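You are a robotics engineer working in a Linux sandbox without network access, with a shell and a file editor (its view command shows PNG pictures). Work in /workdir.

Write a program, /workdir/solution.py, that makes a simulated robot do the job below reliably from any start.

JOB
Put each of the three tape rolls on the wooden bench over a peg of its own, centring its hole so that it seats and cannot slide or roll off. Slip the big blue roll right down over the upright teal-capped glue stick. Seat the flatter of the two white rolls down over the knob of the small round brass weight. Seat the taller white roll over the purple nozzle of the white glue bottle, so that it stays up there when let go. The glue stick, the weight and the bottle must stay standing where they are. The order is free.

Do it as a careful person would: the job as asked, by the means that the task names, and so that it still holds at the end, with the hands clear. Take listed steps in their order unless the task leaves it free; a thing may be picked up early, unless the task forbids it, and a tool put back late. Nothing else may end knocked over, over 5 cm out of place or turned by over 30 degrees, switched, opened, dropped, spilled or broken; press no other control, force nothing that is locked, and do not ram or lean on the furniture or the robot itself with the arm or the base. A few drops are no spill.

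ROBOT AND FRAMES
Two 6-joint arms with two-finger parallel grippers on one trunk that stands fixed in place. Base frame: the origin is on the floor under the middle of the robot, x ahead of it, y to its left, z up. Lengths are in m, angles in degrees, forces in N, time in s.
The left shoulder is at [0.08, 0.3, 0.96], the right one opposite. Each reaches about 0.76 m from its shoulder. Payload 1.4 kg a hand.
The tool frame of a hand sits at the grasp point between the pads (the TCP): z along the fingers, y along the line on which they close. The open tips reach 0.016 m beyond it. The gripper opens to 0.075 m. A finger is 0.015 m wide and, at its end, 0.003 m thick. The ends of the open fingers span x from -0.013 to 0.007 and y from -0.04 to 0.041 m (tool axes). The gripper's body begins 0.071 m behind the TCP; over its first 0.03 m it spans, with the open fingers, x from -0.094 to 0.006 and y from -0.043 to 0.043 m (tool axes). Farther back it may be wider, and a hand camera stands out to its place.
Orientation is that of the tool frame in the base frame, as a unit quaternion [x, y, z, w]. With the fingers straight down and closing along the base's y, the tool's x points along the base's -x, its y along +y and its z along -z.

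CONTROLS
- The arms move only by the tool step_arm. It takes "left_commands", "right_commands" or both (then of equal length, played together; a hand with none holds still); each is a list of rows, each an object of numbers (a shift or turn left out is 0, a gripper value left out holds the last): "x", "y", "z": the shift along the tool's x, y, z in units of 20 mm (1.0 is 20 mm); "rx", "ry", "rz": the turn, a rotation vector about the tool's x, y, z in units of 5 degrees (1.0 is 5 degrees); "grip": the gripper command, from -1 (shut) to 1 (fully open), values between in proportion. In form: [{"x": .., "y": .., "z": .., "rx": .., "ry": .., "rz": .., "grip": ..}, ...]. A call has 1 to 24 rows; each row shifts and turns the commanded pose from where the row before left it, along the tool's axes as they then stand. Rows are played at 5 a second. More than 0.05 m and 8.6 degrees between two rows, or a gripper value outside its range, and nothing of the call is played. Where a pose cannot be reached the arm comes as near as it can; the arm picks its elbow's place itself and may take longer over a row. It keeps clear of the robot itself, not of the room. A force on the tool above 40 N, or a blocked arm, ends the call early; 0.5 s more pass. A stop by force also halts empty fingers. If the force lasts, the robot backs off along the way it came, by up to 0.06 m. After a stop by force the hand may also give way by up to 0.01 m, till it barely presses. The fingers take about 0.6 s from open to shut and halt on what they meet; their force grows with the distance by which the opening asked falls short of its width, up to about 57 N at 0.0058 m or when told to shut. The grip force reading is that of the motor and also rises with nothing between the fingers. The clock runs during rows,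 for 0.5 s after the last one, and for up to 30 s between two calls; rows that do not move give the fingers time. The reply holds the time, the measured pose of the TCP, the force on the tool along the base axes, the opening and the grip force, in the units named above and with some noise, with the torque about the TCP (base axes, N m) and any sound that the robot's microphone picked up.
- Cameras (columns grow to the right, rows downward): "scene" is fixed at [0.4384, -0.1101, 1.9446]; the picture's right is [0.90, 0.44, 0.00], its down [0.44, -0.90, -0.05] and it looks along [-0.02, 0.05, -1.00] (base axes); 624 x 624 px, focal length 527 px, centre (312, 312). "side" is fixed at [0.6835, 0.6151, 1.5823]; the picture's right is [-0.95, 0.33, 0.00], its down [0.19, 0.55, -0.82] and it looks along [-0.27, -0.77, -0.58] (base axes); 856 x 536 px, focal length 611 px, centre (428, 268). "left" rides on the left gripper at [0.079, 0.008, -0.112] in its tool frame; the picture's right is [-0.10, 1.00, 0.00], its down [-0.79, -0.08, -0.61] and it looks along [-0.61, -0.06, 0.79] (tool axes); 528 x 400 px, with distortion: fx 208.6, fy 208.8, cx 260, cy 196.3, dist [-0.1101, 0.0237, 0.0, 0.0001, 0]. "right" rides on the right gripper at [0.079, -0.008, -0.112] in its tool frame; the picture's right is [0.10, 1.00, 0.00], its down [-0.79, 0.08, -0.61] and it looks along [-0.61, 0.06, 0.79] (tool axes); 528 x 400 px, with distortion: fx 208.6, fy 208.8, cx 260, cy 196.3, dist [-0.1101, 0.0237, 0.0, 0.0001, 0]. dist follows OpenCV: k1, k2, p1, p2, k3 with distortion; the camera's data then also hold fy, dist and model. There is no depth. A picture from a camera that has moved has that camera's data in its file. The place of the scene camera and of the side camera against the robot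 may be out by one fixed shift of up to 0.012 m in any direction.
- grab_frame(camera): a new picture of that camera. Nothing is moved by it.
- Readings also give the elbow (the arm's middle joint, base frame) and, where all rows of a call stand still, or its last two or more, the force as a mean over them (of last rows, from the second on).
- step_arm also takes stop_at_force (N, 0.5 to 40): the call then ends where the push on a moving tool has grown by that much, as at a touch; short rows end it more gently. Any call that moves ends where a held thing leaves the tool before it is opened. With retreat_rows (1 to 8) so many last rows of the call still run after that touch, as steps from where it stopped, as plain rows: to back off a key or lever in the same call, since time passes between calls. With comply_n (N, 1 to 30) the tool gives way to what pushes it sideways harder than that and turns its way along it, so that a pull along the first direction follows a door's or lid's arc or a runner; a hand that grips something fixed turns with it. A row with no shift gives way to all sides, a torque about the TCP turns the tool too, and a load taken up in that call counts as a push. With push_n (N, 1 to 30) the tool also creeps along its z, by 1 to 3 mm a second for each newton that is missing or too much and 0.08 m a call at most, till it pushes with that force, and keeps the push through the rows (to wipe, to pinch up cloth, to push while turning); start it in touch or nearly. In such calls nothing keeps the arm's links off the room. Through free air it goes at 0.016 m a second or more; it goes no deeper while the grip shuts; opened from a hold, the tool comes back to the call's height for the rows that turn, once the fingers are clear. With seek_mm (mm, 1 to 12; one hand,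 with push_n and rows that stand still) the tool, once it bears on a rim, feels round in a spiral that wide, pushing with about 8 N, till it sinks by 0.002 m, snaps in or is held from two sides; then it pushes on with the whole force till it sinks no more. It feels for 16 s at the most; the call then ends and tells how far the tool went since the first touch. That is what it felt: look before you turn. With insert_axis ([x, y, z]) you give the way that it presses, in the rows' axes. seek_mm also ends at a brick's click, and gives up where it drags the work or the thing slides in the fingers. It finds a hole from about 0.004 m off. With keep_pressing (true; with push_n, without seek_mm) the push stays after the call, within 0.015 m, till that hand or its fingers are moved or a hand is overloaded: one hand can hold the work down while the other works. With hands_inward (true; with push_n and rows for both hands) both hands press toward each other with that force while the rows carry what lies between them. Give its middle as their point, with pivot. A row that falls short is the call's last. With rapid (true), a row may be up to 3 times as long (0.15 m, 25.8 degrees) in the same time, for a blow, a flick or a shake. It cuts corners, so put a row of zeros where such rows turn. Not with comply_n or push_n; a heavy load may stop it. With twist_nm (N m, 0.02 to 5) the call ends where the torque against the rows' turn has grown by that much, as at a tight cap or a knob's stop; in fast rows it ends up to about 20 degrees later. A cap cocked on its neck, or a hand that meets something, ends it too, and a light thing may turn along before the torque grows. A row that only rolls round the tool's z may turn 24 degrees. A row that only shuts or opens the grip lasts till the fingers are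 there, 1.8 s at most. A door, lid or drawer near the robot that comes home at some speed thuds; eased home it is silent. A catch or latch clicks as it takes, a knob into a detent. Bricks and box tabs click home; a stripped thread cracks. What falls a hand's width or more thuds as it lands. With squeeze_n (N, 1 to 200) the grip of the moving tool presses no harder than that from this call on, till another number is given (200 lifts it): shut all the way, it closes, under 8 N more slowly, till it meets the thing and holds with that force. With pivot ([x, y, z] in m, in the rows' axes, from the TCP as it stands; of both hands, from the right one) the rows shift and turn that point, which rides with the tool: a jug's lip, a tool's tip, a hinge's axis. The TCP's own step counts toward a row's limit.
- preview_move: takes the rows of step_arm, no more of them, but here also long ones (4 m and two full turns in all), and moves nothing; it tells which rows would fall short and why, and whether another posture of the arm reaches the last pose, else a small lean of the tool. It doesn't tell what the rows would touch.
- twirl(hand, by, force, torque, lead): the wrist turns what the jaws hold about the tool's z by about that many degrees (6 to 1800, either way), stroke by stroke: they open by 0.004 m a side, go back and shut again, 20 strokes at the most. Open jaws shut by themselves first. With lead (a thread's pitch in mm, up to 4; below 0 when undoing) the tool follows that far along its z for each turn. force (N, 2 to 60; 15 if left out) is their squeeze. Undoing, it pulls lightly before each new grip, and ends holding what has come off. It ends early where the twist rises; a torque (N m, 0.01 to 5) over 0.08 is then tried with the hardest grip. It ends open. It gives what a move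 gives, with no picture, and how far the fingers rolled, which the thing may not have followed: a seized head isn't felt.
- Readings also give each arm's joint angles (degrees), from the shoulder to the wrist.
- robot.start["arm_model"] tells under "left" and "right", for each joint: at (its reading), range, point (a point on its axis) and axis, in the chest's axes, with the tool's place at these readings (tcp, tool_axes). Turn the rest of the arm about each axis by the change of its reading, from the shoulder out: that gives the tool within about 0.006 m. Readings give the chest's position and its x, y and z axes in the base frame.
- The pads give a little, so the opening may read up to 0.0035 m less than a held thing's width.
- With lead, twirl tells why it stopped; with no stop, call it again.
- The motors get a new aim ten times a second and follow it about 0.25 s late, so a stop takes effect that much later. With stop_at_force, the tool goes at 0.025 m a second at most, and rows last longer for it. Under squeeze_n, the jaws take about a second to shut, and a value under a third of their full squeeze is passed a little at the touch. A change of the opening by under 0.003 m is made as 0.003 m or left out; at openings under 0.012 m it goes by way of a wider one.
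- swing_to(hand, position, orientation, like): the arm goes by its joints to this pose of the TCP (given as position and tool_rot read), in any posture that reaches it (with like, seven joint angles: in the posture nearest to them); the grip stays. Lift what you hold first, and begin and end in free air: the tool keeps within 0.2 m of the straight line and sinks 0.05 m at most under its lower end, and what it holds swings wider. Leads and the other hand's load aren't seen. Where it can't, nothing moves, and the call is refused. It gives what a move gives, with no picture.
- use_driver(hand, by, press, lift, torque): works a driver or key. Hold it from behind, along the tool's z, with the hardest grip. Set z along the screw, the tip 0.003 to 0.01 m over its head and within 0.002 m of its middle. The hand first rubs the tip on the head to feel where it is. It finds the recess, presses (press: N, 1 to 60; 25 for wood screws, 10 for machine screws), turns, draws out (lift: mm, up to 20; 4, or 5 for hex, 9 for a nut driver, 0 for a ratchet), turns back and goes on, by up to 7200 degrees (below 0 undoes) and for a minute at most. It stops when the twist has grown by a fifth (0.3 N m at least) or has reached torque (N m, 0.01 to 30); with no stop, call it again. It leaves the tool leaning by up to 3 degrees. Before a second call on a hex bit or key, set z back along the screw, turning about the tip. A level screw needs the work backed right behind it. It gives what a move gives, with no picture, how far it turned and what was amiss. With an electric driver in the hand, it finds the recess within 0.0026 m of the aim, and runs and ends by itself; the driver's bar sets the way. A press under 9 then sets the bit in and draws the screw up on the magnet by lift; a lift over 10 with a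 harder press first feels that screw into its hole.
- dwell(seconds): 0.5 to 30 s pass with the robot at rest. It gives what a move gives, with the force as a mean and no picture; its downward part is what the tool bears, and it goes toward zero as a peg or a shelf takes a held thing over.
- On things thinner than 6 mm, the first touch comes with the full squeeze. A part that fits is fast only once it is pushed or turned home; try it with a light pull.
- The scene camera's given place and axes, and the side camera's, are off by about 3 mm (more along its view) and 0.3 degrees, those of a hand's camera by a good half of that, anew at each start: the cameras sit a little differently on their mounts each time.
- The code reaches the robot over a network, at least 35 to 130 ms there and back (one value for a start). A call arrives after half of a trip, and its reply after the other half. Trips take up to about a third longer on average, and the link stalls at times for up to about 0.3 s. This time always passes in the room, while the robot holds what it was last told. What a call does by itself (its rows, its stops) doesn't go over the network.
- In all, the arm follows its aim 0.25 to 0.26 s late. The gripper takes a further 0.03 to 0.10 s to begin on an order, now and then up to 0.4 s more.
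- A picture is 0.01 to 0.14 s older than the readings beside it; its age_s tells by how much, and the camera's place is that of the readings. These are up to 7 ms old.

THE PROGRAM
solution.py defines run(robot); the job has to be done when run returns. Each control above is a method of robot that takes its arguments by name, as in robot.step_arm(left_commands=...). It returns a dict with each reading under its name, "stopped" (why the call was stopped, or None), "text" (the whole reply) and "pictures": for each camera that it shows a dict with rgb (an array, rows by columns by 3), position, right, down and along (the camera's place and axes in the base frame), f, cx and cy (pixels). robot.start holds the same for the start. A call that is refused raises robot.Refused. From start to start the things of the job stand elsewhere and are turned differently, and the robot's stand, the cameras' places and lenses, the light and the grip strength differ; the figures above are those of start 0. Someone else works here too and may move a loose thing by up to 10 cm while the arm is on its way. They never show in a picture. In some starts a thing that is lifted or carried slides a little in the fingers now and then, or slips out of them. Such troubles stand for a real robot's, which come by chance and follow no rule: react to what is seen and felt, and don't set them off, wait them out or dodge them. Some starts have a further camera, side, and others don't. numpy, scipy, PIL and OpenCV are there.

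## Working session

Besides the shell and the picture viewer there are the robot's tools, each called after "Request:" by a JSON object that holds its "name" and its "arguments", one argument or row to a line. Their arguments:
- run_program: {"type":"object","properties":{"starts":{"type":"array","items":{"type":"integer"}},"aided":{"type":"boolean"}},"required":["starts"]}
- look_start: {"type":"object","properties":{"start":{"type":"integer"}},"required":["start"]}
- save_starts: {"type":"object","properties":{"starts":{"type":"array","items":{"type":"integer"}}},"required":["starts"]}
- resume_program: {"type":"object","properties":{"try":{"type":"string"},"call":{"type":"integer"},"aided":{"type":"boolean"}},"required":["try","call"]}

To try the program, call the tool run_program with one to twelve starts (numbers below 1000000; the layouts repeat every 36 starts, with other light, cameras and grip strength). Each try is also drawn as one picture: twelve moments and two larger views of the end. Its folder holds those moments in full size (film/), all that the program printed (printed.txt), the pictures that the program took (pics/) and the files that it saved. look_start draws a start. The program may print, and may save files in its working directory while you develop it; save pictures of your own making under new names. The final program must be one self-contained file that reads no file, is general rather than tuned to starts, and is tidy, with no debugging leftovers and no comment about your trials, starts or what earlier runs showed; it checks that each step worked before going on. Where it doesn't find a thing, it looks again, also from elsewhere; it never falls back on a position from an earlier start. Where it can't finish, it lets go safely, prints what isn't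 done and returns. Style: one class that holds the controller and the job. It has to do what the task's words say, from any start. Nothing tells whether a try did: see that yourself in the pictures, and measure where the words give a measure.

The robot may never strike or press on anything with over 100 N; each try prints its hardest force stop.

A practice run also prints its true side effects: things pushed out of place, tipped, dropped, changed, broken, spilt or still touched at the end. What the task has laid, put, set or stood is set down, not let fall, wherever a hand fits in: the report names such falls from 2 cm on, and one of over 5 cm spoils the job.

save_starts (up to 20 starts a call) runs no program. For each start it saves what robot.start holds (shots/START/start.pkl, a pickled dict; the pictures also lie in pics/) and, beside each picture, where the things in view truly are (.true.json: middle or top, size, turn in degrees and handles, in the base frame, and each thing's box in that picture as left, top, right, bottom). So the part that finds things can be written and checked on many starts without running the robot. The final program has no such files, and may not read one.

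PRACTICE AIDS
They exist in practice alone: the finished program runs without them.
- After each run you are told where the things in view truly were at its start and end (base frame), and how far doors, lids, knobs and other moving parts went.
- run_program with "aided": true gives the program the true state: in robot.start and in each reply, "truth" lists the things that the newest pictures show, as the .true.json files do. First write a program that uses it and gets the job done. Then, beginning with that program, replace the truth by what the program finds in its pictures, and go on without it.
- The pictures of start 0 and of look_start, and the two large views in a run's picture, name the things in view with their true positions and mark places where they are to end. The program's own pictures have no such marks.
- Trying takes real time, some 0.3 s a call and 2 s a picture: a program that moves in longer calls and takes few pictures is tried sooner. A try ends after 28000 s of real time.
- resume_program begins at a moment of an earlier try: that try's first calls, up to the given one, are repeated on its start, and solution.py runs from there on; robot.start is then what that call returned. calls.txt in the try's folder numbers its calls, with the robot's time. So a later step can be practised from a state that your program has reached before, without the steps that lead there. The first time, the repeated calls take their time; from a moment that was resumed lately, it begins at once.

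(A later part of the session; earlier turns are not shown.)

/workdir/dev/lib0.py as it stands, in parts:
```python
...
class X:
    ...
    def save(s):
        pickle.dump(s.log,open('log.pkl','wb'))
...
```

Request:
{"name": "run_program", "arguments": {
  "starts": [2064,2065,2066,2067,2068,2069,2070,2071,2072,2073,2074,2075]
}}

```text
start 2064: the program ran to its end; ended at 207 s after 105 calls; force stops 0; side effects: none; picture: runs/043_start2064/film.png
truly, at the start (base frame, m): masking tape middle [0.528, 0.142, 0.892], turned 161.0 degrees; glue stick middle [0.55, 0.031, 0.928], turned 33.0 degrees; narrow tape roll middle [0.489, -0.051, 0.886], turned -115.0 degrees; brass paper weight middle [0.661, -0.242, 0.902], turned -23.0 degrees; medium tape roll middle [0.479, -0.204, 0.892], turned -165.0 degrees; glue bottle middle [0.668, -0.155, 0.967], turned 149.0 degrees; light pad middle [0.61, 0.41, 0.888], turned -90.0 degrees; light pad key middle [0.52, 0.562, 0.897], slid to -0.0 (shut 0.0, open 0.002); right press bench drawer middle [0.608, 0.033, 0.741], slid to 0.0 (shut 0.0, open 0.385)
truly, at the end (base frame, m): masking tape middle [0.549, 0.036, 0.892], turned 162.0 degrees; glue stick middle [0.55, 0.031, 0.928], turned 33.0 degrees; narrow tape roll middle [0.659, -0.243, 0.907], turned -120.0 degrees; brass paper weight middle [0.661, -0.242, 0.902], turned -23.0 degrees; medium tape roll middle [0.67, -0.154, 1.042], turned -156.0 degrees; glue bottle middle [0.668, -0.155, 0.967], turned 149.0 degrees; light pad middle [0.61, 0.41, 0.888], turned -90.0 degrees
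truly, parts that move: light pad key slides from 0 (shut) to 2 (open) mm: -0 at the start, -0 to -0 on the way, -0 at the end; right press bench drawer slides from 0 (shut) to 385 (open) mm: 0 at the start, 0 to 0 on the way, 0 at the end; screw press platen slides from 0 (shut) to 60 (open) mm: 0 at the start, 0 to 0 on the way, 0 at the end; screw press bar turns from 0 (shut) to 200 (open) degrees: 0 at the start, 0 to 0 on the way, 0 at the end

start 2065: the program ran to its end; ended at 200 s after 97 calls; force stops 0; side effects: none; picture: runs/043_start2065/film.png
truly, at the start (base frame, m): masking tape middle [0.551, 0.228, 0.892], turned -25.0 degrees; glue stick middle [0.516, 0.112, 0.928], turned 36.0 degrees; narrow tape roll middle [0.417, 0.029, 0.886], turned -81.0 degrees; brass paper weight middle [0.575, -0.064, 0.902], turned -39.0 degrees; medium tape roll middle [0.429, -0.076, 0.892], turned -44.0 degrees; glue bottle middle [0.554, -0.286, 0.967], turned 74.0 degrees; light pad middle [0.61, 0.51, 0.888], turned -90.0 degrees; right press bench drawer middle [0.608, 0.133, 0.741], slid to 0.0 (shut 0.0, open 0.385)
truly, at the end (base frame, m): masking tape middle [0.518, 0.115, 0.892], turned -31.0 degrees; glue stick middle [0.516, 0.112, 0.928], turned 36.0 degrees; narrow tape roll middle [0.576, -0.063, 0.907], turned -99.0 degrees; brass paper weight middle [0.575, -0.064, 0.902], turned -39.0 degrees; medium tape roll middle [0.555, -0.286, 1.042], turned -73.0 degrees; glue bottle middle [0.554, -0.286, 0.967], turned 75.0 degrees; light pad middle [0.61, 0.51, 0.888], turned -90.0 degrees
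truly, parts that move: right press bench drawer slides from 0 (shut) to 385 (open) mm: 0 at the start, 0 to 0 on the way, 0 at the end; light pad key slides from 0 (shut) to 2 (open) mm: -0 at the start, -0 to -0 on the way, -0 at the end; screw press platen slides from 0 (shut) to 60 (open) mm: 0 at the start, 0 to 0 on the way, 0 at the end; screw press bar turns from 0 (shut) to 200 (open) degrees: 0 at the start, 0 to 0 on the way, 0 at the end

start 2066: the program ran to its end; ended at 195 s after 100 calls; force stops 0; side effects: none; picture: runs/043_start2066/film.png
truly, at the start (base frame, m): masking tape middle [0.47, 0.116, 0.892], turned -83.0 degrees; glue stick middle [0.546, 0.009, 0.928], turned 100.0 degrees; narrow tape roll middle [0.404, -0.023, 0.886], turned -17.0 degrees; brass paper weight middle [0.524, -0.114, 0.902], turned -136.0 degrees; medium tape roll middle [0.408, -0.128, 0.892], turned -54.0 degrees; glue bottle middle [0.55, -0.273, 0.967], turned 119.0 degrees; light pad middle [0.56, 0.46, 0.888], turned -90.0 degrees; light pad key middle [0.47, 0.612, 0.897], slid to -0.0 (shut 0.0, open 0.002); right press bench drawer middle [0.558, 0.083, 0.741], slid to 0.0 (shut 0.0, open 0.385)
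truly, at the end (base frame, m): masking tape middle [0.544, 0.016, 0.892], turned -79.0 degrees; glue stick middle [0.546, 0.009, 0.928], turned 100.0 degrees; narrow tape roll middle [0.524, -0.114, 0.907], turned -34.0 degrees; brass paper weight middle [0.524, -0.114, 0.902], turned -136.0 degrees; medium tape roll middle [0.55, -0.273, 1.042], turned -76.0 degrees; glue bottle middle [0.55, -0.273, 0.967], turned 119.0 degrees; light pad middle [0.56, 0.46, 0.888], turned -90.0 degrees
truly, parts that move: light pad key slides from 0 (shut) to 2 (open) mm: -0 at the start, -0 to -0 on the way, -0 at the end; right press bench drawer slides from 0 (shut) to 385 (open) mm: 0 at the start, 0 to 0 on the way, 0 at the end; screw press platen slides from 0 (shut) to 60 (open) mm: 0 at the start, 0 to 0 on the way, 0 at the end; screw press bar turns from 0 (shut) to 200 (open) degrees: 0 at the start, 0 to 0 on the way, 0 at the end

start 2067: the program ran to its end; ended at 213 s after 103 calls; force stops 0; side effects: none; picture: runs/043_start2067/film.png
truly, at the start (base frame, m): masking tape middle [0.501, 0.143, 0.892], turned 120.0 degrees; glue stick middle [0.659, 0.072, 0.928], turned 114.0 degrees; narrow tape roll middle [0.44, -0.018, 0.886], turned 176.0 degrees; brass paper weight middle [0.68, -0.134, 0.902], turned 31.0 degrees; medium tape roll middle [0.526, -0.176, 0.892], turned 82.0 degrees; glue bottle middle [0.531, -0.083, 0.967], turned 129.0 degrees; light pad middle [0.61, 0.51, 0.888], turned -90.0 degrees; right press bench drawer middle [0.608, 0.133, 0.741], slid to 0.0 (shut 0.0, open 0.385)
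truly, at the end (base frame, m): masking tape middle [0.64, 0.072, 0.892], turned 97.0 degrees; glue stick middle [0.659, 0.072, 0.928], turned 114.0 degrees; narrow tape roll middle [0.681, -0.133, 0.909], turned 155.0 degrees; brass paper weight middle [0.68, -0.134, 0.902], turned 30.0 degrees; medium tape roll middle [0.531, -0.083, 1.042], turned 72.0 degrees; glue bottle middle [0.531, -0.083, 0.967], turned 129.0 degrees; light pad middle [0.61, 0.51, 0.888], turned -90.0 degrees
truly, parts that move: right press bench drawer slides from 0 (shut) to 385 (open) mm: 0 at the start, 0 to 0 on the way, 0 at the end; screw press platen slides from 0 (shut) to 60 (open) mm: 0 at the start, 0 to 0 on the way, 0 at the end; screw press bar turns from 0 (shut) to 200 (open) degrees: 0 at the start, 0 to 0 on the way, 0 at the end

start 2068: the program ran to its end; ended at 190 s after 94 calls; force stops 0; side effects: none; picture: runs/043_start2068/film.png
truly, at the start (base frame, m): masking tape middle [0.543, 0.222, 0.892], turned 26.0 degrees; glue stick middle [0.604, 0.033, 0.928], turned -94.0 degrees; narrow tape roll middle [0.435, 0.014, 0.886], turned -146.0 degrees; brass paper weight middle [0.577, -0.173, 0.902], turned 135.0 degrees; medium tape roll middle [0.49, -0.077, 0.892], turned 62.0 degrees; glue bottle middle [0.588, -0.288, 0.967], turned 60.0 degrees; light pad middle [0.61, 0.51, 0.888], turned -90.0 degrees; right press bench drawer middle [0.608, 0.133, 0.741], slid to 0.0 (shut 0.0, open 0.385); light pad key middle [0.52, 0.662, 0.897], slid to -0.0 (shut 0.0, open 0.002)
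truly, at the end (base frame, m): masking tape middle [0.602, 0.039, 0.892], turned 17.0 degrees; glue stick middle [0.604, 0.033, 0.928], turned -94.0 degrees; narrow tape roll middle [0.577, -0.173, 0.907], turned -173.0 degrees; brass paper weight middle [0.577, -0.173, 0.902], turned 135.0 degrees; medium tape roll middle [0.59, -0.287, 1.042], turned 36.0 degrees; glue bottle middle [0.588, -0.288, 0.967], turned 60.0 degrees; light pad middle [0.61, 0.51, 0.888], turned -90.0 degrees
truly, parts that move: right press bench drawer slides from 0 (shut) to 385 (open) mm: 0 at the start, 0 to 0 on the way, 0 at the end; light pad key slides from 0 (shut) to 2 (open) mm: -0 at the start, -0 to -0 on the way, -0 at the end; screw press platen slides from 0 (shut) to 60 (open) mm: 0 at the start, 0 to 0 on the way, 0 at the end; screw press bar turns from 0 (shut) to 200 (open) degrees: 0 at the start, 0 to 0 on the way, 0 at the end

start 2069: the program ran to its end; ended at 215 s after 103 calls; force stops 0; side effects: none; picture: runs/043_start2069/film.png
truly, at the start (base frame, m): masking tape middle [0.547, 0.167, 0.892], turned 98.0 degrees; glue stick middle [0.572, -0.013, 0.928], turned -157.0 degrees; narrow tape roll middle [0.48, -0.081, 0.886], turned 83.0 degrees; brass paper weight middle [0.493, 0.053, 0.902], turned 168.0 degrees; medium tape roll middle [0.499, -0.218, 0.892], turned -117.0 degrees; glue bottle middle [0.627, -0.205, 0.967], turned 176.0 degrees; light pad middle [0.61, 0.51, 0.888], turned -90.0 degrees; right press bench drawer middle [0.608, 0.133, 0.741], slid to 0.0 (shut 0.0, open 0.385); light pad key middle [0.52, 0.662, 0.897], slid to -0.0 (shut 0.0, open 0.002)
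truly, at the end (base frame, m): masking tape middle [0.568, -0.018, 0.892], turned 90.0 degrees; glue stick middle [0.572, -0.013, 0.928], turned -157.0 degrees; narrow tape roll middle [0.494, 0.054, 0.907], turned 94.0 degrees; brass paper weight middle [0.493, 0.053, 0.902], turned 168.0 degrees; medium tape roll middle [0.628, -0.204, 1.042], turned -118.0 degrees; glue bottle middle [0.627, -0.205, 0.967], turned 176.0 degrees; light pad middle [0.61, 0.51, 0.888], turned -90.0 degrees
truly, parts that move: right press bench drawer slides from 0 (shut) to 385 (open) mm: 0 at the start, 0 to 0 on the way, 0 at the end; light pad key slides from 0 (shut) to 2 (open) mm: -0 at the start, -0 to -0 on the way, -0 at the end; screw press platen slides from 0 (shut) to 60 (open) mm: 0 at the start, 0 to 0 on the way, 0 at the end; screw press bar turns from 0 (shut) to 200 (open) degrees: 0 at the start, 0 to 0 on the way, 0 at the end

start 2070: the program ran to its end; ended at 193 s after 100 calls; force stops 0; side effects: none; picture: runs/043_start2070/film.png
truly, at the start (base frame, m): masking tape middle [0.496, 0.248, 0.892], turned 151.0 degrees; glue stick middle [0.565, 0.12, 0.928], turned -129.0 degrees; narrow tape roll middle [0.45, -0.022, 0.886], turned 11.0 degrees; brass paper weight middle [0.573, -0.02, 0.902], turned -16.0 degrees; medium tape roll middle [0.425, -0.138, 0.892], turned 85.0 degrees; glue bottle middle [0.658, -0.149, 0.967], turned 128.0 degrees; light pad middle [0.61, 0.51, 0.888], turned -90.0 degrees; right press bench drawer middle [0.608, 0.133, 0.741], slid to 0.0 (shut 0.0, open 0.385); light pad key middle [0.52, 0.662, 0.897], slid to -0.0 (shut 0.0, open 0.002)
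truly, at the end (base frame, m): masking tape middle [0.559, 0.115, 0.892], turned 138.0 degrees; glue stick middle [0.565, 0.12, 0.928], turned -129.0 degrees; narrow tape roll middle [0.575, -0.02, 0.907], turned 4.0 degrees; brass paper weight middle [0.573, -0.02, 0.902], turned -16.0 degrees; medium tape roll middle [0.659, -0.149, 1.042], turned 96.0 degrees; glue bottle middle [0.658, -0.149, 0.967], turned 128.0 degrees; light pad middle [0.61, 0.51, 0.888], turned -90.0 degrees
truly, parts that move: right press bench drawer slides from 0 (shut) to 385 (open) mm: 0 at the start, 0 to 0 on the way, 0 at the end; light pad key slides from 0 (shut) to 2 (open) mm: -0 at the start, -0 to -0 on the way, -0 at the end; screw press platen slides from 0 (shut) to 60 (open) mm: 0 at the start, 0 to 0 on the way, 0 at the end; screw press bar turns from 0 (shut) to 200 (open) degrees: 0 at the start, 0 to 0 on the way, 0 at the end

start 2071: the program ran to its end; ended at 218 s after 98 calls; force stops 0; side effects: none; picture: runs/043_start2071/film.png
truly, at the start (base frame, m): masking tape middle [0.504, 0.221, 0.892], turned -77.0 degrees; glue stick middle [0.609, 0.197, 0.928], turned -165.0 degrees; narrow tape roll middle [0.541, 0.096, 0.886], turned 114.0 degrees; brass paper weight middle [0.63, -0.042, 0.902], turned 137.0 degrees; medium tape roll middle [0.49, -0.159, 0.892], turned -89.0 degrees; glue bottle middle [0.593, -0.13, 0.967], turned -9.0 degrees; right press bench drawer middle [0.558, 0.183, 0.741], slid to 0.0 (shut 0.0, open 0.385); light pad middle [0.56, 0.56, 0.888], turned -90.0 degrees; silicone release board middle [0.75, 0.255, 0.88], turned 0.0 degrees
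truly, at the end (base frame, m): masking tape middle [0.612, 0.203, 0.893], turned -77.0 degrees; glue stick middle [0.609, 0.197, 0.928], turned -165.0 degrees; narrow tape roll middle [0.625, -0.039, 0.907], turned 116.0 degrees; brass paper weight middle [0.627, -0.041, 0.902], turned 137.0 degrees; medium tape roll middle [0.593, -0.13, 1.042], turned -90.0 degrees; glue bottle middle [0.593, -0.13, 0.967], turned -9.0 degrees; light pad middle [0.56, 0.56, 0.888], turned -90.0 degrees
truly, parts that move: right press bench drawer slides from 0 (shut) to 385 (open) mm: 0 at the start, 0 to 0 on the way, 0 at the end; screw press platen slides from 0 (shut) to 60 (open) mm: 0 at the start, 0 to 0 on the way, 0 at the end; screw press bar turns from 0 (shut) to 200 (open) degrees: 0 at the start, 0 to 0 on the way, 0 at the end

start 2072: the program ran to its end; ended at 199 s after 98 calls; force stops 0; side effects: none; picture: runs/043_start2072/film.png
truly, at the start (base frame, m): masking tape middle [0.558, 0.241, 0.892], turned -27.0 degrees; glue stick middle [0.439, 0.101, 0.928], turned 31.0 degrees; narrow tape roll middle [0.383, 0.006, 0.886], turned -30.0 degrees; brass paper weight middle [0.591, -0.086, 0.902], turned -179.0 degrees; medium tape roll middle [0.383, -0.199, 0.892], turned -96.0 degrees; glue bottle middle [0.518, -0.291, 0.967], turned 174.0 degrees; light pad middle [0.56, 0.51, 0.888], turned -90.0 degrees; right press bench drawer middle [0.558, 0.133, 0.741], slid to 0.0 (shut 0.0, open 0.385)
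truly, at the end (base frame, m): masking tape middle [0.436, 0.097, 0.892], turned -39.0 degrees; glue stick middle [0.439, 0.101, 0.928], turned 31.0 degrees; narrow tape roll middle [0.591, -0.086, 0.907], turned -52.0 degrees; brass paper weight middle [0.591, -0.086, 0.902], turned -179.0 degrees; medium tape roll middle [0.519, -0.29, 1.042], turned -112.0 degrees; glue bottle middle [0.518, -0.291, 0.967], turned 174.0 degrees; light pad middle [0.56, 0.51, 0.888], turned -90.0 degrees
truly, parts that move: right press bench drawer slides from 0 (shut) to 385 (open) mm: 0 at the start, 0 to 0 on the way, 0 at the end; screw press platen slides from 0 (shut) to 60 (open) mm: 0 at the start, 0 to 0 on the way, 0 at the end; screw press bar turns from 0 (shut) to 200 (open) degrees: 0 at the start, 0 to 0 on the way, 0 at the end

start 2073: the program ran to its end; ended at 205 s after 101 calls; force stops 0; side effects: none; picture: runs/043_start2073/film.png
truly, at the start (base frame, m): masking tape middle [0.542, 0.271, 0.892], turned 22.0 degrees; glue stick middle [0.579, 0.164, 0.928], turned 121.0 degrees; narrow tape roll middle [0.399, 0.101, 0.886], turned -23.0 degrees; brass paper weight middle [0.436, 0.008, 0.902], turned -142.0 degrees; medium tape roll middle [0.375, -0.143, 0.892], turned -110.0 degrees; glue bottle middle [0.547, 0.006, 0.967], turned -153.0 degrees; right press bench drawer middle [0.558, 0.183, 0.741], slid to 0.0 (shut 0.0, open 0.385); light pad middle [0.56, 0.56, 0.888], turned -90.0 degrees; silicone release board middle [0.75, 0.255, 0.88], turned 0.0 degrees
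truly, at the end (base frame, m): masking tape middle [0.574, 0.159, 0.892], turned 10.0 degrees; glue stick middle [0.579, 0.164, 0.928], turned 121.0 degrees; narrow tape roll middle [0.438, 0.011, 0.907], turned -20.0 degrees; brass paper weight middle [0.436, 0.008, 0.902], turned -142.0 degrees; medium tape roll middle [0.547, 0.006, 1.042], turned -96.0 degrees; glue bottle middle [0.547, 0.006, 0.967], turned -153.0 degrees; light pad middle [0.56, 0.56, 0.888], turned -90.0 degrees
truly, parts that move: right press bench drawer slides from 0 (shut) to 385 (open) mm: 0 at the start, 0 to 0 on the way, 0 at the end; screw press platen slides from 0 (shut) to 60 (open) mm: 0 at the start, 0 to 0 on the way, 0 at the end; screw press bar turns from 0 (shut) to 200 (open) degrees: 0 at the start, 0 to 0 on the way, 0 at the end

start 2074: the program ran to its end; ended at 268 s after 126 calls; force stops 0; side effects: none; picture: runs/043_start2074/film.png
truly, at the start (base frame, m): masking tape middle [0.585, 0.191, 0.892], turned -176.0 degrees; glue stick middle [0.546, 0.074, 0.928], turned 88.0 degrees; narrow tape roll middle [0.417, -0.068, 0.886], turned 41.0 degrees; brass paper weight middle [0.649, 0.036, 0.902], turned -28.0 degrees; medium tape roll middle [0.507, -0.139, 0.892], turned -84.0 degrees; glue bottle middle [0.585, -0.175, 0.967], turned 158.0 degrees; light pad middle [0.61, 0.51, 0.888], turned -90.0 degrees; right press bench drawer middle [0.608, 0.133, 0.741], slid to 0.0 (shut 0.0, open 0.385); light pad key middle [0.52, 0.662, 0.897], slid to -0.0 (shut 0.0, open 0.002)
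truly, at the end (base frame, m): masking tape middle [0.544, 0.081, 0.892], turned 179.0 degrees; glue stick middle [0.546, 0.074, 0.928], turned 88.0 degrees; narrow tape roll middle [0.649, 0.036, 0.907], turned 38.0 degrees; brass paper weight middle [0.65, 0.036, 0.902], turned -28.0 degrees; medium tape roll middle [0.584, -0.174, 1.042], turned -91.0 degrees; glue bottle middle [0.585, -0.175, 0.967], turned 158.0 degrees; light pad middle [0.61, 0.51, 0.888], turned -90.0 degrees
truly, parts that move: right press bench drawer slides from 0 (shut) to 385 (open) mm: 0 at the start, 0 to 0 on the way, 0 at the end; light pad key slides from 0 (shut) to 2 (open) mm: -0 at the start, -0 to -0 on the way, -0 at the end; screw press platen slides from 0 (shut) to 60 (open) mm: 0 at the start, 0 to 0 on the way, 0 at the end; screw press bar turns from 0 (shut) to 200 (open) degrees: 0 at the start, 0 to 0 on the way, 0 at the end
Setback: the blue roll has left the fingers.

start 2075: the program ran to its end; ended at 211 s after 101 calls; force stops 0; side effects: none; picture: runs/043_start2075/film.png
truly, at the start (base frame, m): masking tape middle [0.508, 0.142, 0.892], turned -123.0 degrees; glue stick middle [0.649, 0.044, 0.928], turned 117.0 degrees; narrow tape roll middle [0.423, 0.0, 0.886], turned -135.0 degrees; brass paper weight middle [0.663, -0.042, 0.902], turned -92.0 degrees; medium tape roll middle [0.54, -0.248, 0.892], turned -133.0 degrees; glue bottle middle [0.509, -0.09, 0.967], turned 129.0 degrees; light pad middle [0.61, 0.51, 0.888], turned -90.0 degrees; right press bench drawer middle [0.608, 0.133, 0.741], slid to 0.0 (shut 0.0, open 0.385)
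truly, at the end (base frame, m): masking tape middle [0.641, 0.052, 0.892], turned -107.0 degrees; glue stick middle [0.649, 0.044, 0.928], turned 117.0 degrees; narrow tape roll middle [0.664, -0.043, 0.907], turned -132.0 degrees; brass paper weight middle [0.664, -0.042, 0.902], turned -92.0 degrees; medium tape roll middle [0.508, -0.09, 1.042], turned -115.0 degrees; glue bottle middle [0.509, -0.09, 0.967], turned 129.0 degrees; light pad middle [0.61, 0.51, 0.888], turned -90.0 degrees
truly, parts that move: right press bench drawer slides from 0 (shut) to 385 (open) mm: 0 at the start, 0 to 0 on the way, 0 at the end; screw press platen slides from 0 (shut) to 60 (open) mm: 0 at the start, 0 to 0 on the way, 0 at the end; screw press bar turns from 0 (shut) to 200 (open) degrees: 0 at the start, 0 to 0 on the way, 0 at the end
```

View /workdir/runs/043_start2067/film.png

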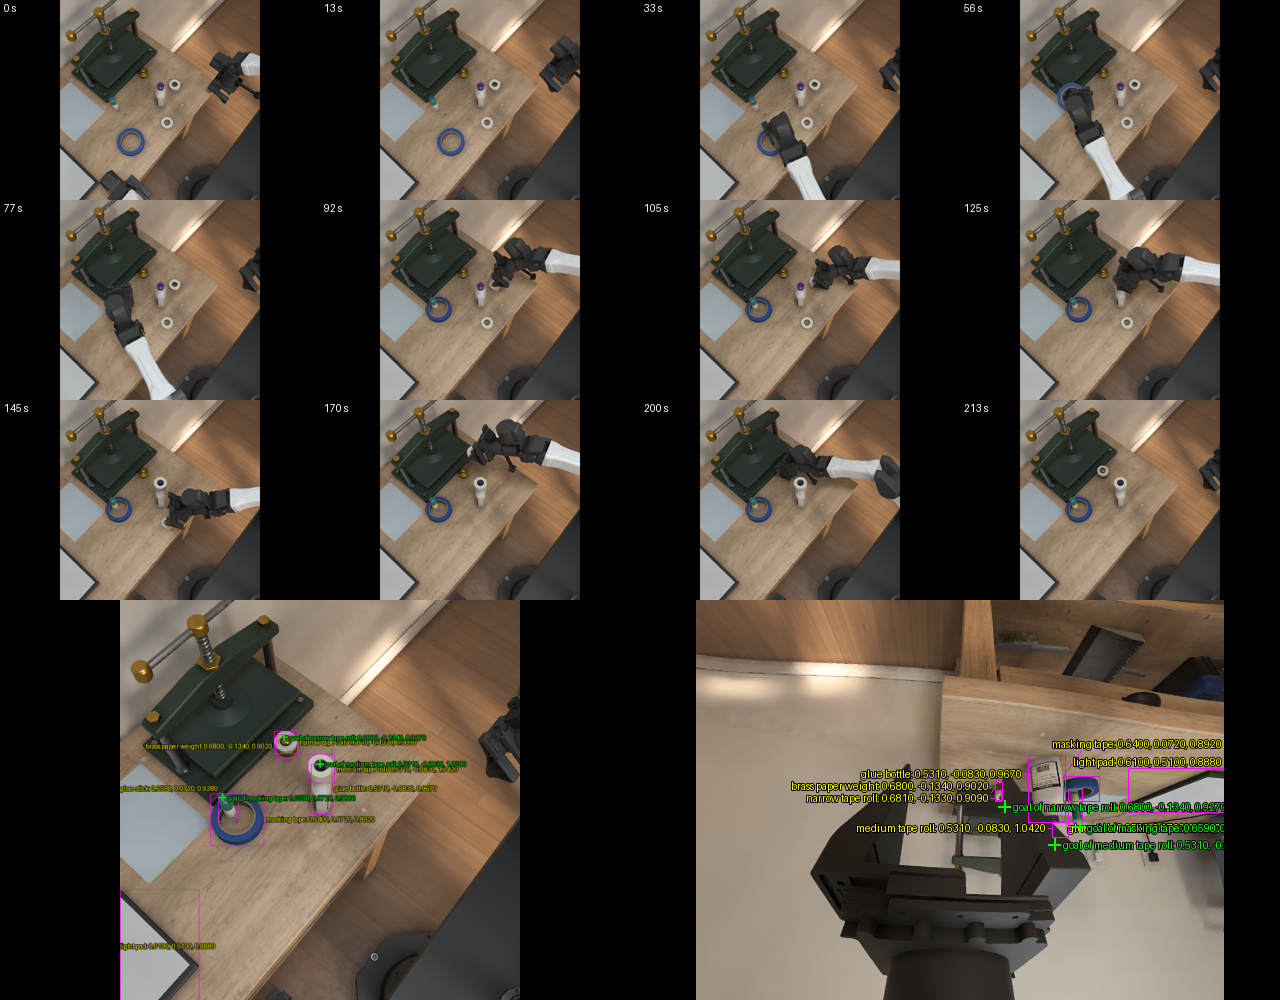

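```bash
cd /workdir/runs/043_start2067 && ls . film pics | head -150 && cat printed.txt && cat ../043_start2074/printed.txt
```

```text
.:
calls.txt
film
film.png
pics
printed.txt
solution.py

film:
00_0s.png
01_13s.png
02_33s.png
03_56s.png
04_77s.png
05_92s.png
06_105s.png
07_125s.png
08_145s.png
09_170s.png
10_200s.png
11_213s.png

pics:
000_left.json
000_left.png
000_right.json
000_right.png
000_scene.json
000_scene.png
000_side.json
000_side.png
001_scene.json
001_scene.png
008_left.json
008_left.png
009_right.json
009_right.png
010_scene.json
010_scene.png
015_left.json
015_left.png
017_left.json
017_left.png
020_left.json
020_left.png
025_left.json
025_left.png
026_scene.json
026_scene.png
028_left.json
028_left.png
031_left.json
031_left.png
034_left.json
034_left.png
043_left.json
043_left.png
049_scene.json
049_scene.png
053_right.json
053_right.png
055_right.json
055_right.png
058_right.json
058_right.png
063_right.json
063_right.png
064_scene.json
064_scene.png
067_right.json
067_right.png
069_right.json
069_right.png
073_right.json
073_right.png
080_right.json
080_right.png
083_scene.json
083_scene.png
087_right.json
087_right.png
089_right.json
089_right.png
091_right.json
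091_right.png
096_right.json
096_right.png
097_scene.json
097_scene.png
101_right.json
101_right.png
102_scene.json
102_scene.png
104_right.json
104_right.png
111_right.json
111_right.png
116_right.json
116_right.png
124_right.json
124_right.png
128_scene.json
128_scene.png
Setback: the blue roll has left the fingers.
```

```bash
cd /workdir/runs/043_start2067 && tail -32 calls.txt | cut -c1-220; echo ---; cat printed.txt; echo ---; python3 - <<'E'
import json, numpy as np, cv2
from PIL import Image
P=np.array([0.680,-0.134,0.907])
tiles=[]
for n in ['102_scene','104_right','111_right','116_right','124_right','128_scene','000_side']:
    j=json.load(open(f'pics/{n}.json')); im=np.array(Image.open(f'pics/{n}.png').convert('RGB'))
    d=P-np.array(j['position']); z=d@np.array(j['along'])
    u=j['cx']+j['f']*(d@np.array(j['right']))/z; v=j['cy']+j['f']*(d@np.array(j['down']))/z
    h=int(j['f']*0.055/z)
    c=cv2.getRectSubPix(im,(2*h,2*h),(float(u),float(v)))
    c=cv2.resize(c,(400,400),interpolation=cv2.INTER_CUBIC)
    cv2.putText(c,n,(5,18),0,0.6,(255,255,0),1)
    tiles.append(c)
tiles.append(np.zeros_like(tiles[0]))
Image.fromarray(np.vstack([np.hstack(tiles[:4]),np.hstack(tiles[4:])])).save('/workdir/dev/zoom_2067.png')
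E
```

```text
72 151.1 s grab_frame
73 153.1 s step_arm
74 155.1 s step_arm
75 157.3 s step_arm
76 157.4 s grab_frame
77 157.9 s grab_frame
78 167.0 s step_arm
79 169.4 s step_arm
80 169.5 s grab_frame
81 169.9 s grab_frame
82 175.8 s step_arm
83 175.9 s grab_frame
84 177.9 s step_arm
85 179.3 s step_arm
86 180.7 s step_arm
87 182.1 s step_arm
88 183.5 s step_arm
89 183.6 s grab_frame
90 186.5 s step_arm
91 187.9 s step_arm
92 189.3 s step_arm
93 189.3 s grab_frame
94 193.8 s step_arm
95 197.0 s step_arm
96 199.0 s step_arm
97 200.3 s step_arm
98 201.6 s step_arm
99 204.3 s step_arm
100 204.4 s grab_frame
101 210.8 s step_arm
102 212.8 s step_arm
103 212.9 s grab_frame
---
---
```

View /workdir/dev/zoom_2067.png

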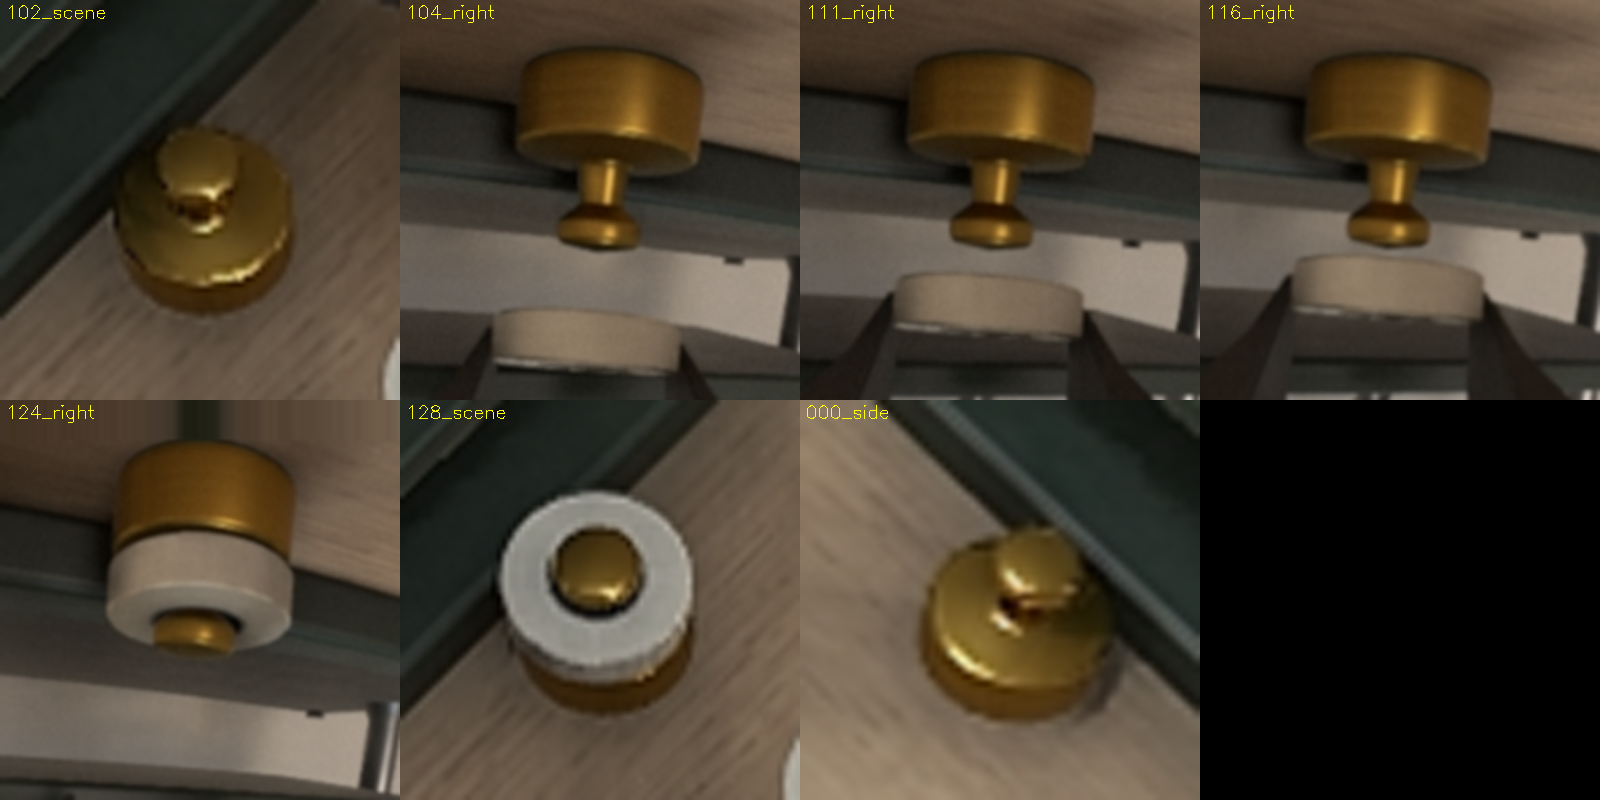

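```bash
cd /workdir && grep -n "def \|^class " solution.py | sed -n 1,140p
```

```text
30:def in_metres(**lengths):
34:def round_shape(colour, roughness, profile, paint, columns, body=None):
143:def norm(v):
147:def unit(v):
151:def turn(vector):
156:def turn_about(axis, angles):
160:def turn_of(matrix):
164:def tilt_to(axis):
169:def tilt_of(axis):
173:def pose(position=(0, 0, 0), rotation=np.eye(3)):
180:def swivel(axis, angles):
184:def transform(frames, points):
188:def straight_path(start, end, stride, fewest=0):
197:def circle(radius, height, count):
202:def cone(tilt, count):
206:def grid(*axes):
210:def placed(name, foot, axis=UP):
215:def hides(thing, eye, points):
239:def make_view(picture):
250:def distort(view, xy):
260:def undistort(view, pixels):
267:def project(view, points):
272:def in_camera(view, point, covariance):
276:def pixel_values(image, pixels):
282:def in_sight(view, points, others=()):
292:def wood_colour(view, things):
300:def analyse(view, wood):
302:    def above(value, low, high):
324:def straight_edges(view):
342:def room_axes(view):
351:def square_to_room(view, room, doubt):
374:def outline(view, thing):
406:def picture_normals(view, points, tangents):
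411:def crossing_rates(view, points, normals):
417:def visible_outline(view, thing, others):
425:def visible_paint(view, thing, others):
434:def nearest_edges(view, pixels, normals, reach):
451:def find_fingers(view, tool, opening):
470:def rough_fit(view, thing, spread, others):
494:def fit(view, guess, spread, others=(), tilt_doubt=1e-4, slack=2 * MM):
531:def poses_askew(view, guess):
542:def fits_askew(view, guesses, others):
550:def search(view, name):
575:def find_press(view, room):
598:def link_frames(arm, joints):
606:def solve_joints(arm, tool):
623:def joint_margins(joints):
627:def overhangs(arm, joints):
633:def hand_parts(opening, mount):
648:def arm_parts(frames, opening, mount):
658:def rim_points(name):
663:def block_distance(side, top):
669:def before_bench(press, points):
673:def press_distance(press, points):
679:def thing_distance(thing, points):
686:def clearances(parts, things, press):
706:def crowding(gaps):
712:def grasps_of(roll, pitches, pinch):
720:def straight_down():
724:def leaning(roll, heights, leans):
730:def descent(roll, heights, lowest):
740:def slanted(roll, radius, leans):
745:def cover(view, parts, margin):
759:class Job:
762:    def __init__(self, robot):
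794:    def read_pose(reply, arm):
798:    def arm_errors(self, arm, joints, state):
804:    def frames(self, arm, state):
809:    def tool(self, arm):
812:    def postures(self, arm, tools):
819:    def camera_pose(self, camera, state):
824:    def thing(self, name):
827:    def things(self, but=None):
830:    def seat_of(self, name):
833:    def carried(self):
837:    def hold(self, roll):
845:    def take(self, arm, name):
854:    def loosen(self, key, keep, doubt):
862:    def relocate(self, thing, doubt):
867:    def note_pose(self, arm, reading):
875:    def expect(self, measure):
881:    def fuse(self, view, measure, seen, noise):
897:    def aim(self, view):
901:    def sighting(self, camera, name):
903:        def measure(state):
908:    def register(self, view, thing):
922:    def take_view(self, camera):
948:    def level(self, view):
952:        def measure(state):
959:    def gauge_fingers(self, view):
963:        def measure(state):
971:    def screens(self, name):
975:    def fit_at(self, view, name, model):
982:    def tell_whites_apart(self, view):
999:    def seek(self, view, name):
1006:        def vacant(thing):
1013:        def merit(f):
1021:        def best(fits):
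1047:    def watch_load(self, view):
1058:        def change(f):
1062:        def merit(f):
1065:        def gripped(f):
1068:        def ranked(guesses, scale):
1072:        def slid(tilt, drop, droop):
1095:    def look(self, camera, wanted=()):
1127:    def on_peg(self, name):
1133:    def look_round(self, wanted):
1142:    def survey(self):
1144:        def unfinished(names):
1158:    def send(self, arm, rows, command, **options):
1173:    def set_fingers(self, arm, width):
1177:    def play(self, arm, goals):
1194:    def follow(self, arm, tools, free=True):
1217:    def move(self, arm, goal, free=True):
1222:    def settle(self, arm, goal, tolerance):
1231:    def lift(self, arm, height):
1238:    def gaps(self, arm, tools, opening, things, load=None):
1246:    def route(self, arm, goal):
1257:        def length(a, b):
1260:        def cost(a, b):
1268:        def stations(end):
1284:    def hazard(self, tools):
1292:    def travel(self, arm, goal):
1296:    def lookout(arm, bearing, reach, height, pitch):
1302:    def park(self, arm):
1309:    def rate(self, arm, place, stations, grasps, opening, things):
1327:    def rate_seat(self, arm, name, grasps, things):
1355:    def plan(self, name, before):
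1362:        def best_pitch(arm, pinch, pitches):
1373:        def shortfall(pinch):
1385:    def choose(self, names):
1394:    def plan_seat(self):
1409:    def pick(self, plan):
1413:        def over_roll(height):
1436:    def over_seat(self, height, ahead=0.0):
1442:    def height(self):
1445:    def bring(self, frame, free=True):
1449:    def carry(self, height, ahead):
1465:    def centre(self, ahead):
1483:    def thread(self, ahead):
```

```bash
cd /workdir && sed -n 1290,1609p solution.py
```

```text
        return 2 * np.clip(1 - np.array(gaps) / 0.025, 0, 1).sum(0)

    def travel(self, arm, goal):
        self.follow(arm, self.route(arm, goal))

    @staticmethod
    def lookout(arm, bearing, reach, height, pitch):
        """A pose for looking, with the arm turned by bearing toward the other side."""
        heading = swivel(UP, bearing if arm == "right" else -bearing)
        return (pose([*SHOULDER[arm][:2], BENCH + height]) @ heading @ pose(reach * AHEAD)
                @ swivel(LEFT, np.pi - pitch))

    def park(self, arm):
        goal = self.lookout(arm, 0, 0.21, 0.2, 30 * DEG)
        if norm((goal - self.tool(arm))[:3, 3]) > 0.03:
            self.travel(arm, goal)

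    # ------------------------------------------------------------ planning

    def rate(self, arm, place, stations, grasps, opening, things):
        """Rates coming down to a roll's place by these stations, for each grasp.

        Gives the costs, and the headings at which they are least.
        """
        out, swings = place[:3, 3] - SHOULDER[arm], np.arange(-70, 71, 10) * DEG
        headings = swivel(UP, np.arctan2(out[1], out[0]) + swings)
        tools = (place @ headings)[:, None] @ stations[:, None, None] @ grasps
        margins = joint_margins(self.postures(arm, tools)[0]).min(0)
        reachable = margins.min(-1) > 2 * DEG
        costs = np.full(reachable.shape, np.inf)
        if reachable.any():
            gaps = self.gaps(arm, tools[:, reachable], opening, things)[1].min(0)
            strain = np.exp(-margins[reachable] / (9 * DEG)) @ [6, 6, 18, 6, 6, 6]
            costs[reachable] = crowding(gaps) + strain
        costs += (swings[:, None] / (45 * DEG)) ** 2
        return costs.min(0), headings[costs.argmin(0)]

    def rate_seat(self, arm, name, grasps, things):
        """As rate, for the place on the peg; the headings come with a shift from the seat.

        To gain room or reach, a wide roll may sit off centre, and a roll that is round its peg
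        may be let go a little over its seat.
        """
        handling = HANDLING[name]
        seat, steps = self.seat_of(name), np.array([0, 6, 12, 17, 20, 25, 30]) * MM
        shifts = np.concatenate([circle(r, z, 8 if r else 1) for r, z in product(steps, steps)
                                 if r < 0.7 * handling.play and z < handling.top - 3 * MM])
        rims = (seat + shifts * [1, 1, 0])[:, None] + rim_points(name)
        extra = crowding(clearances([(rims, 0)], things, self.press)[..., 1:])
        extra += (norm(shifts) / (8 * MM)) ** 2 + 2 * shifts[:, 2] / MM
        costs, places, rated = np.full(len(grasps), np.inf), np.zeros_like(grasps), 0
        for i in np.argsort(extra):
            if extra[i] > costs.min() or rated == 9:
                break
            heights = np.linspace(shifts[i, 2], handling.top, 3)
            stations = descent(name, np.r_[heights, handling.hover, heights[0]], heights[0])
            stations[-1, 0, 3] += handling.play / 5  # some reach has to be left to spare
            cost, headings = self.rate(arm, pose(seat + shifts[i] * [1, 1, 0]), stations, grasps,
                                       handling.release, things)
            better = cost + extra[i] < costs
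            costs[better] = cost[better] + extra[i]
            places[better] = pose(shifts[i]) @ headings[better]
            rated += cost.min() < COST_LIMIT
        return costs, places

    def plan(self, name, before):
        """The best arm and grasp for a roll, once the rolls named in before are on their pegs."""
        things = [placed(t.name, self.seat_of(t.name)) if t.name in before else t
                  for t in self.things(but=name)]
        roll = self.thing(name)
        tilt = tilt_to(roll.axis if tilt_of(roll.axis) > 3 * DEG else UP)

        def best_pitch(arm, pinch, pitches):
            grasps = grasps_of(name, pitches, pinch)
            picks, headings = self.rate(arm, pose(roll.foot, tilt), straight_down(), grasps,
                                        HANDLING[name].approach, things)
            seats = self.rate_seat(arm, name, grasps, things)[0] + (pitches / (45 * DEG)) ** 2
            costs = picks + (seats + ((pitches - pitches[:, None]) / (4 * DEG)) ** 2).min(1)
            i = costs.argmin()
            return Record(name=name, roll=roll, arm=arm, pinch=pinch, pitch=pitches[i],
                          hold=pose(rotation=tilt) @ headings[i] @ grasps[i],
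                          cost=costs[i] + shortfall(pinch))

        def shortfall(pinch):
            return 2 * max(-pinch[0], 0) / MM

        plans = []
        for pinch, arm in product(PINCHES[name], ARMS):
            if all(shortfall(pinch) < plan.cost for plan in plans):
                plans.append(best_pitch(arm, pinch, np.arange(12, 80, 3) * DEG))
        if all(plan.cost > COST_LIMIT / 5 for plan in plans):
            plans += [best_pitch(plan.arm, plan.pinch, plan.pitch + np.arange(-3, 4) * DEG)
                      for plan in plans if plan.cost < 3 * COST_LIMIT]
        return min(plans, key=lambda plan: plan.cost)

    def choose(self, names):
        """The plan for the roll to do next, in the order that leaves the most room for all."""
        plan = lru_cache(maxsize=None)(self.plan)
        orders = [[plan(name, frozenset(order[:i])) for i, name in enumerate(order)]
                  for order in permutations(names)]
        orders = [plans for plans in orders if plans and plans[0].cost < COST_LIMIT]
        totals = [round(sum(min(p.cost, COST_LIMIT) for p in plans), 1) for plans in orders]
        return orders[np.argmin(totals)][0] if orders else None

    def plan_seat(self):
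        """Decides where on its peg the carried roll is to be let go, and how it leans there."""
        load = self.load
        leans = (np.arange(-3, 7) if ENTRY_LEAN[load.name] else np.arange(-15, 22, 3)) * DEG
        slants = slanted(load.name, HANDLING[load.name].ledge, leans)
        costs, places = self.rate_seat(load.arm, load.name, slants @ load.grasp, self.things())
        costs += (leans / (4 * DEG)) ** 2
        if costs.min() > COST_LIMIT:
            raise RuntimeError(f"the {PEG_OF[load.name]} can't be reached with this grasp")
        load.place, load.slant = places[costs.argmin()], slants[costs.argmin()]
        load.lowest, load.place[2, 3] = load.place[2, 3], 0
        load.planned_grasp = load.grasp

    # ------------------------------------------------------------ handling the rolls

    def pick(self, plan):
        """Comes down on a roll by sight and lifts it. The last short step may be done by feel."""
        arm, name, handling = plan.arm, plan.name, HANDLING[plan.name]

        def over_roll(height):
            return pose(self.thing(name).foot + height * UP) @ plan.hold

        self.handled.add(name)
        self.set_fingers(arm, handling.approach)
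        self.travel(arm, over_roll(0.075))
        for height in (0.035, 0.01, 0):
            sight = self.look(arm, [name])
            if self.look_round({name} - sight.seen - sight.hidden) and height > 0:
                raise RuntimeError(f"the {name} is not to be seen")
            roll, planned = self.thing(name), plan.roll
            if (norm(roll.foot - planned.foot) > 0.015 or norm(roll.axis - planned.axis) > 6 * DEG
                    or name in self.seated):
                raise RuntimeError(f"the {name} doesn't lie as it did")
            self.settle(arm, over_roll(height), np.array([2, 2, 1.2]) * MM + height / 2)
        self.set_fingers(arm, 0)
        if abs(self.hands[arm].opening - handling.width) > 6 * MM:
            self.set_fingers(arm, handling.approach)
            raise RuntimeError(f"the fingers missed the {name}")
        self.take(arm, name)
        self.lift(arm, 0.035)
        self.look(arm)

    def over_seat(self, height, ahead=0.0):
        """The carried roll's planned pose at a height over its seat."""
        load = self.load
        return (pose(self.seat_of(load.name)) @ load.place @ pose(ahead * AHEAD)
                @ descent(load.name, height, load.lowest) @ load.slant)

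    def height(self):
        return self.carried().foot[2] - self.over_seat(0)[2, 3]

    def bring(self, frame, free=True):
        """Moves the carried roll straight to a pose."""
        self.move(self.load.arm, frame @ self.load.grasp, free)

    def carry(self, height, ahead):
        """Takes the roll over its peg, with a look at both just before. False if one is amiss."""
        load, peg = self.load, self.thing(PEG_OF[self.load.name])
        self.plan_seat()
        path = self.route(load.arm, self.over_seat(height, ahead) @ load.grasp)
        apart = norm((path @ np.linalg.inv(load.grasp))[:, :2, 3] - peg.foot[:2])
        stop = np.cumprod(apart > SHAPES[load.name].radius + 0.04).sum()
        if stop:
            self.follow(load.arm, path[:stop])
        seen = self.look(load.arm).seen
        if load.name not in seen or self.look_round({peg.name} - seen):
            return False
        self.plan_seat()
        self.travel(load.arm, self.over_seat(height, ahead) @ load.grasp)
        return True

    def centre(self, ahead):
        """Brings the roll's hole just over the peg, by sight. False if that doesn't work out."""
        load, handling = self.load, HANDLING[self.load.name]
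        tolerance = np.array([1.6, 1, 2.5]) * MM + handling.play / 20
        for count in range(8):
            if not {load.name, PEG_OF[load.name]} <= self.look(load.arm).seen:
                return False
            if norm(turn_of(load.grasp[:3, :3].T @ load.planned_grasp[:3, :3])) > 5 * DEG:
                return False
            target = self.over_seat(handling.top + 7 * MM + handling.play / 5, ahead)
            miss = (target[:3, 3] - self.carried().foot) @ load.place[:3, :3]
            if (np.abs(miss) < tolerance * max(count / 3, 1)).all():
                return True
            if miss[2] < -12 * MM:
                self.bring(pose(6 * MM * UP) @ target)
            self.settle(load.arm, target @ load.grasp, tolerance)
        return False

    def thread(self, ahead):
        """Presses the roll lightly down over the top of the peg. False if it stays on top."""
        load, top = self.load, HANDLING[self.load.name].top
        heights = np.maximum(top - np.array([-3, 0, 3, 6, 8, 9, 10, 10]) * MM, load.lowest)
        shares = (1, 1, 1, 1, 0.7, 0.4, 0.1, -0.15)
        leaning = np.maximum(heights, top - 6 * MM)
        path = [self.over_seat(height, ahead * share) for height, share in zip(leaning, shares)]
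        self.follow(load.arm, pose(np.outer(heights - leaning, UP)) @ path @ load.grasp, free=False)
        return self.height() < top - 2 * MM

    def lower(self):
        """Slides the threaded roll down its peg. False if it comes off again.

        Where it catches, it is eased to and fro. Next to the press its edge may come down on the
        press's base, just short of its seat; then it is drawn back.
        """
        load, close_fit = self.load, bool(ENTRY_LEAN[self.load.name])
        if close_fit:
            load.place[:2, 3] += (self.carried().foot - self.over_seat(self.height())[:3, 3])[:2]
        easings = cycle(np.array([(-1.5, 0, 0), (0.5, 1.2, 0), (0, -2.4, 0), (1, 1.2, 0)]) * MM)
        rim = self.seat_of(load.name) + rim_points(load.name)
        cramped = close_fit and press_distance(self.press, rim).min() < 8 * MM
        near, last_steps = (6 if close_fit else 11) * MM, 4 if cramped else 1
        before, free = np.inf, not close_fit
        for _ in range(12):
            left = self.height() - load.lowest
            if left < 2 * MM + load.lowest / 5 or not last_steps:
                break
            last_steps -= left < near
            if before - left < 2.5 * MM:
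                easing = -3 * MM * AHEAD if cramped and left < near else next(easings)
                load.place, free = load.place @ pose(easing), False
                self.bring(self.over_seat(self.height() + 1.5 * MM), free)
            before, rest = left, max(left - 0.04, 0.4 * left - 3 * MM, -MM)
            self.bring(self.over_seat(load.lowest + rest, -MM * close_fit), free and rest > 3 * MM)
        return self.height() < HANDLING[load.name].top - 2 * MM

    def let_go(self, floor, rise=0.0):
        """Opens the fingers over what the roll is to rest on, draws the hand up and looks."""
        arm, roll = self.load.arm, self.carried()
        self.load = None
        doubt = [2 * MM, 2 * MM, 1.5 * MM + abs(roll.foot[2] - floor) / 2]
        self.relocate(placed(roll.name, [*roll.foot[:2], floor]), doubt)
        self.unsettled.add(roll.name)
        self.set_fingers(arm, HANDLING[roll.name].release)
        self.lift(arm, 0.06)
        self.look(arm, [roll.name])
        if rise > 0.06:
            self.lift(arm, rise - 0.045)

    def seat(self):
        arm, name, peg = self.load.arm, self.load.name, PEG_OF[self.load.name]
        rise = HANDLING[name].hover
        for ahead in np.array([-5.5, -7, -5.5, -9, -4, -7]) * MM * bool(ENTRY_LEAN[name]):
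            if self.look_round([peg]):
                raise RuntimeError(f"the {peg} is not to be seen")
            if (self.carry(rise, ahead) and self.centre(ahead) and self.thread(ahead)
                    and self.lower()):
                self.let_go(BENCH + HANDLING[name].seat, rise)
                return
            self.lift(arm, max(rise - self.height(), 0))
            self.loosen(peg, 1, [MM, MM, 0])
        raise RuntimeError(f"the {name} doesn't go over the {peg}")

    def put_back(self):
        """Sets the carried roll down on a free spot near to where it was taken from."""
        load, leans, steps = self.load, np.arange(-30, 31, 3) * DEG, np.arange(-5, 6) * 0.02
        self.look("scene")
        self.look(load.arm)
        spots = grid(load.home[0] + steps, load.home[1] + steps, [BENCH])
        rims = spots[:, None] + rim_points(load.name)
        gaps = clearances([(rims, 0.01)], self.things(), self.press)
        costs = crowding(gaps[..., 1:]) + 100 * (before_bench(self.press, spots) > -0.05)
        spot = pose(spots[np.argmin(costs + norm(spots - load.home) / 0.02)])
        slants = slanted(load.name, SHAPES[load.name].radius, leans)
        costs, headings = self.rate(load.arm, spot, straight_down(), slants @ load.grasp,
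                                    HANDLING[load.name].release, self.things())
        spot = spot @ (headings @ slants)[np.argmin(costs + (leans / (4 * DEG)) ** 2)]
        self.travel(load.arm, pose(0.04 * UP) @ spot @ load.grasp)
        for height in (0.01, 0.001):
            self.look(load.arm)
            self.bring(pose(height * UP) @ spot)
        self.let_go(BENCH)

    def back_out(self, arm):
        """After a setback, gets the hand clear and empty."""
        for _ in range(3):
            self.attempt(self.lift, arm, 0.04)
            if not self.load or self.attempt(self.put_back):
                return
        if self.load:
            self.attempt(self.let_go, BENCH)

    def attempt(self, step, *arguments):
        """Runs a step and tells whether it worked."""
        try:
            step(*arguments)
        except (RuntimeError, self.robot.Refused) as trouble:
            print(f"Setback: {trouble}.")
            return False
        return True

    def work(self):
        self.look("scene")
        for arm in ARMS:
            self.attempt(self.lift, arm, 0.12)
            self.attempt(self.park, arm)
        for arm in ARMS:
            self.look(arm)
        tries = dict.fromkeys(PEG_OF, 0)
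        while True:
            lost = self.survey()
            plan = self.choose([roll for roll, peg in PEG_OF.items() if tries[roll] < MOST_TRIES
                                and roll not in self.seated and not {roll, peg} & lost])
            if plan is None:
                break
            tries[plan.name] += 1
            if not (self.attempt(self.pick, plan) and self.attempt(self.seat)):
                self.back_out(plan.arm)
            self.attempt(self.park, plan.arm)
        for roll, peg in PEG_OF.items():
            if roll not in self.seated:
                print(f"Not done: the {roll} is not on the {peg}.")


def run(robot):
    Job(robot).work()
```

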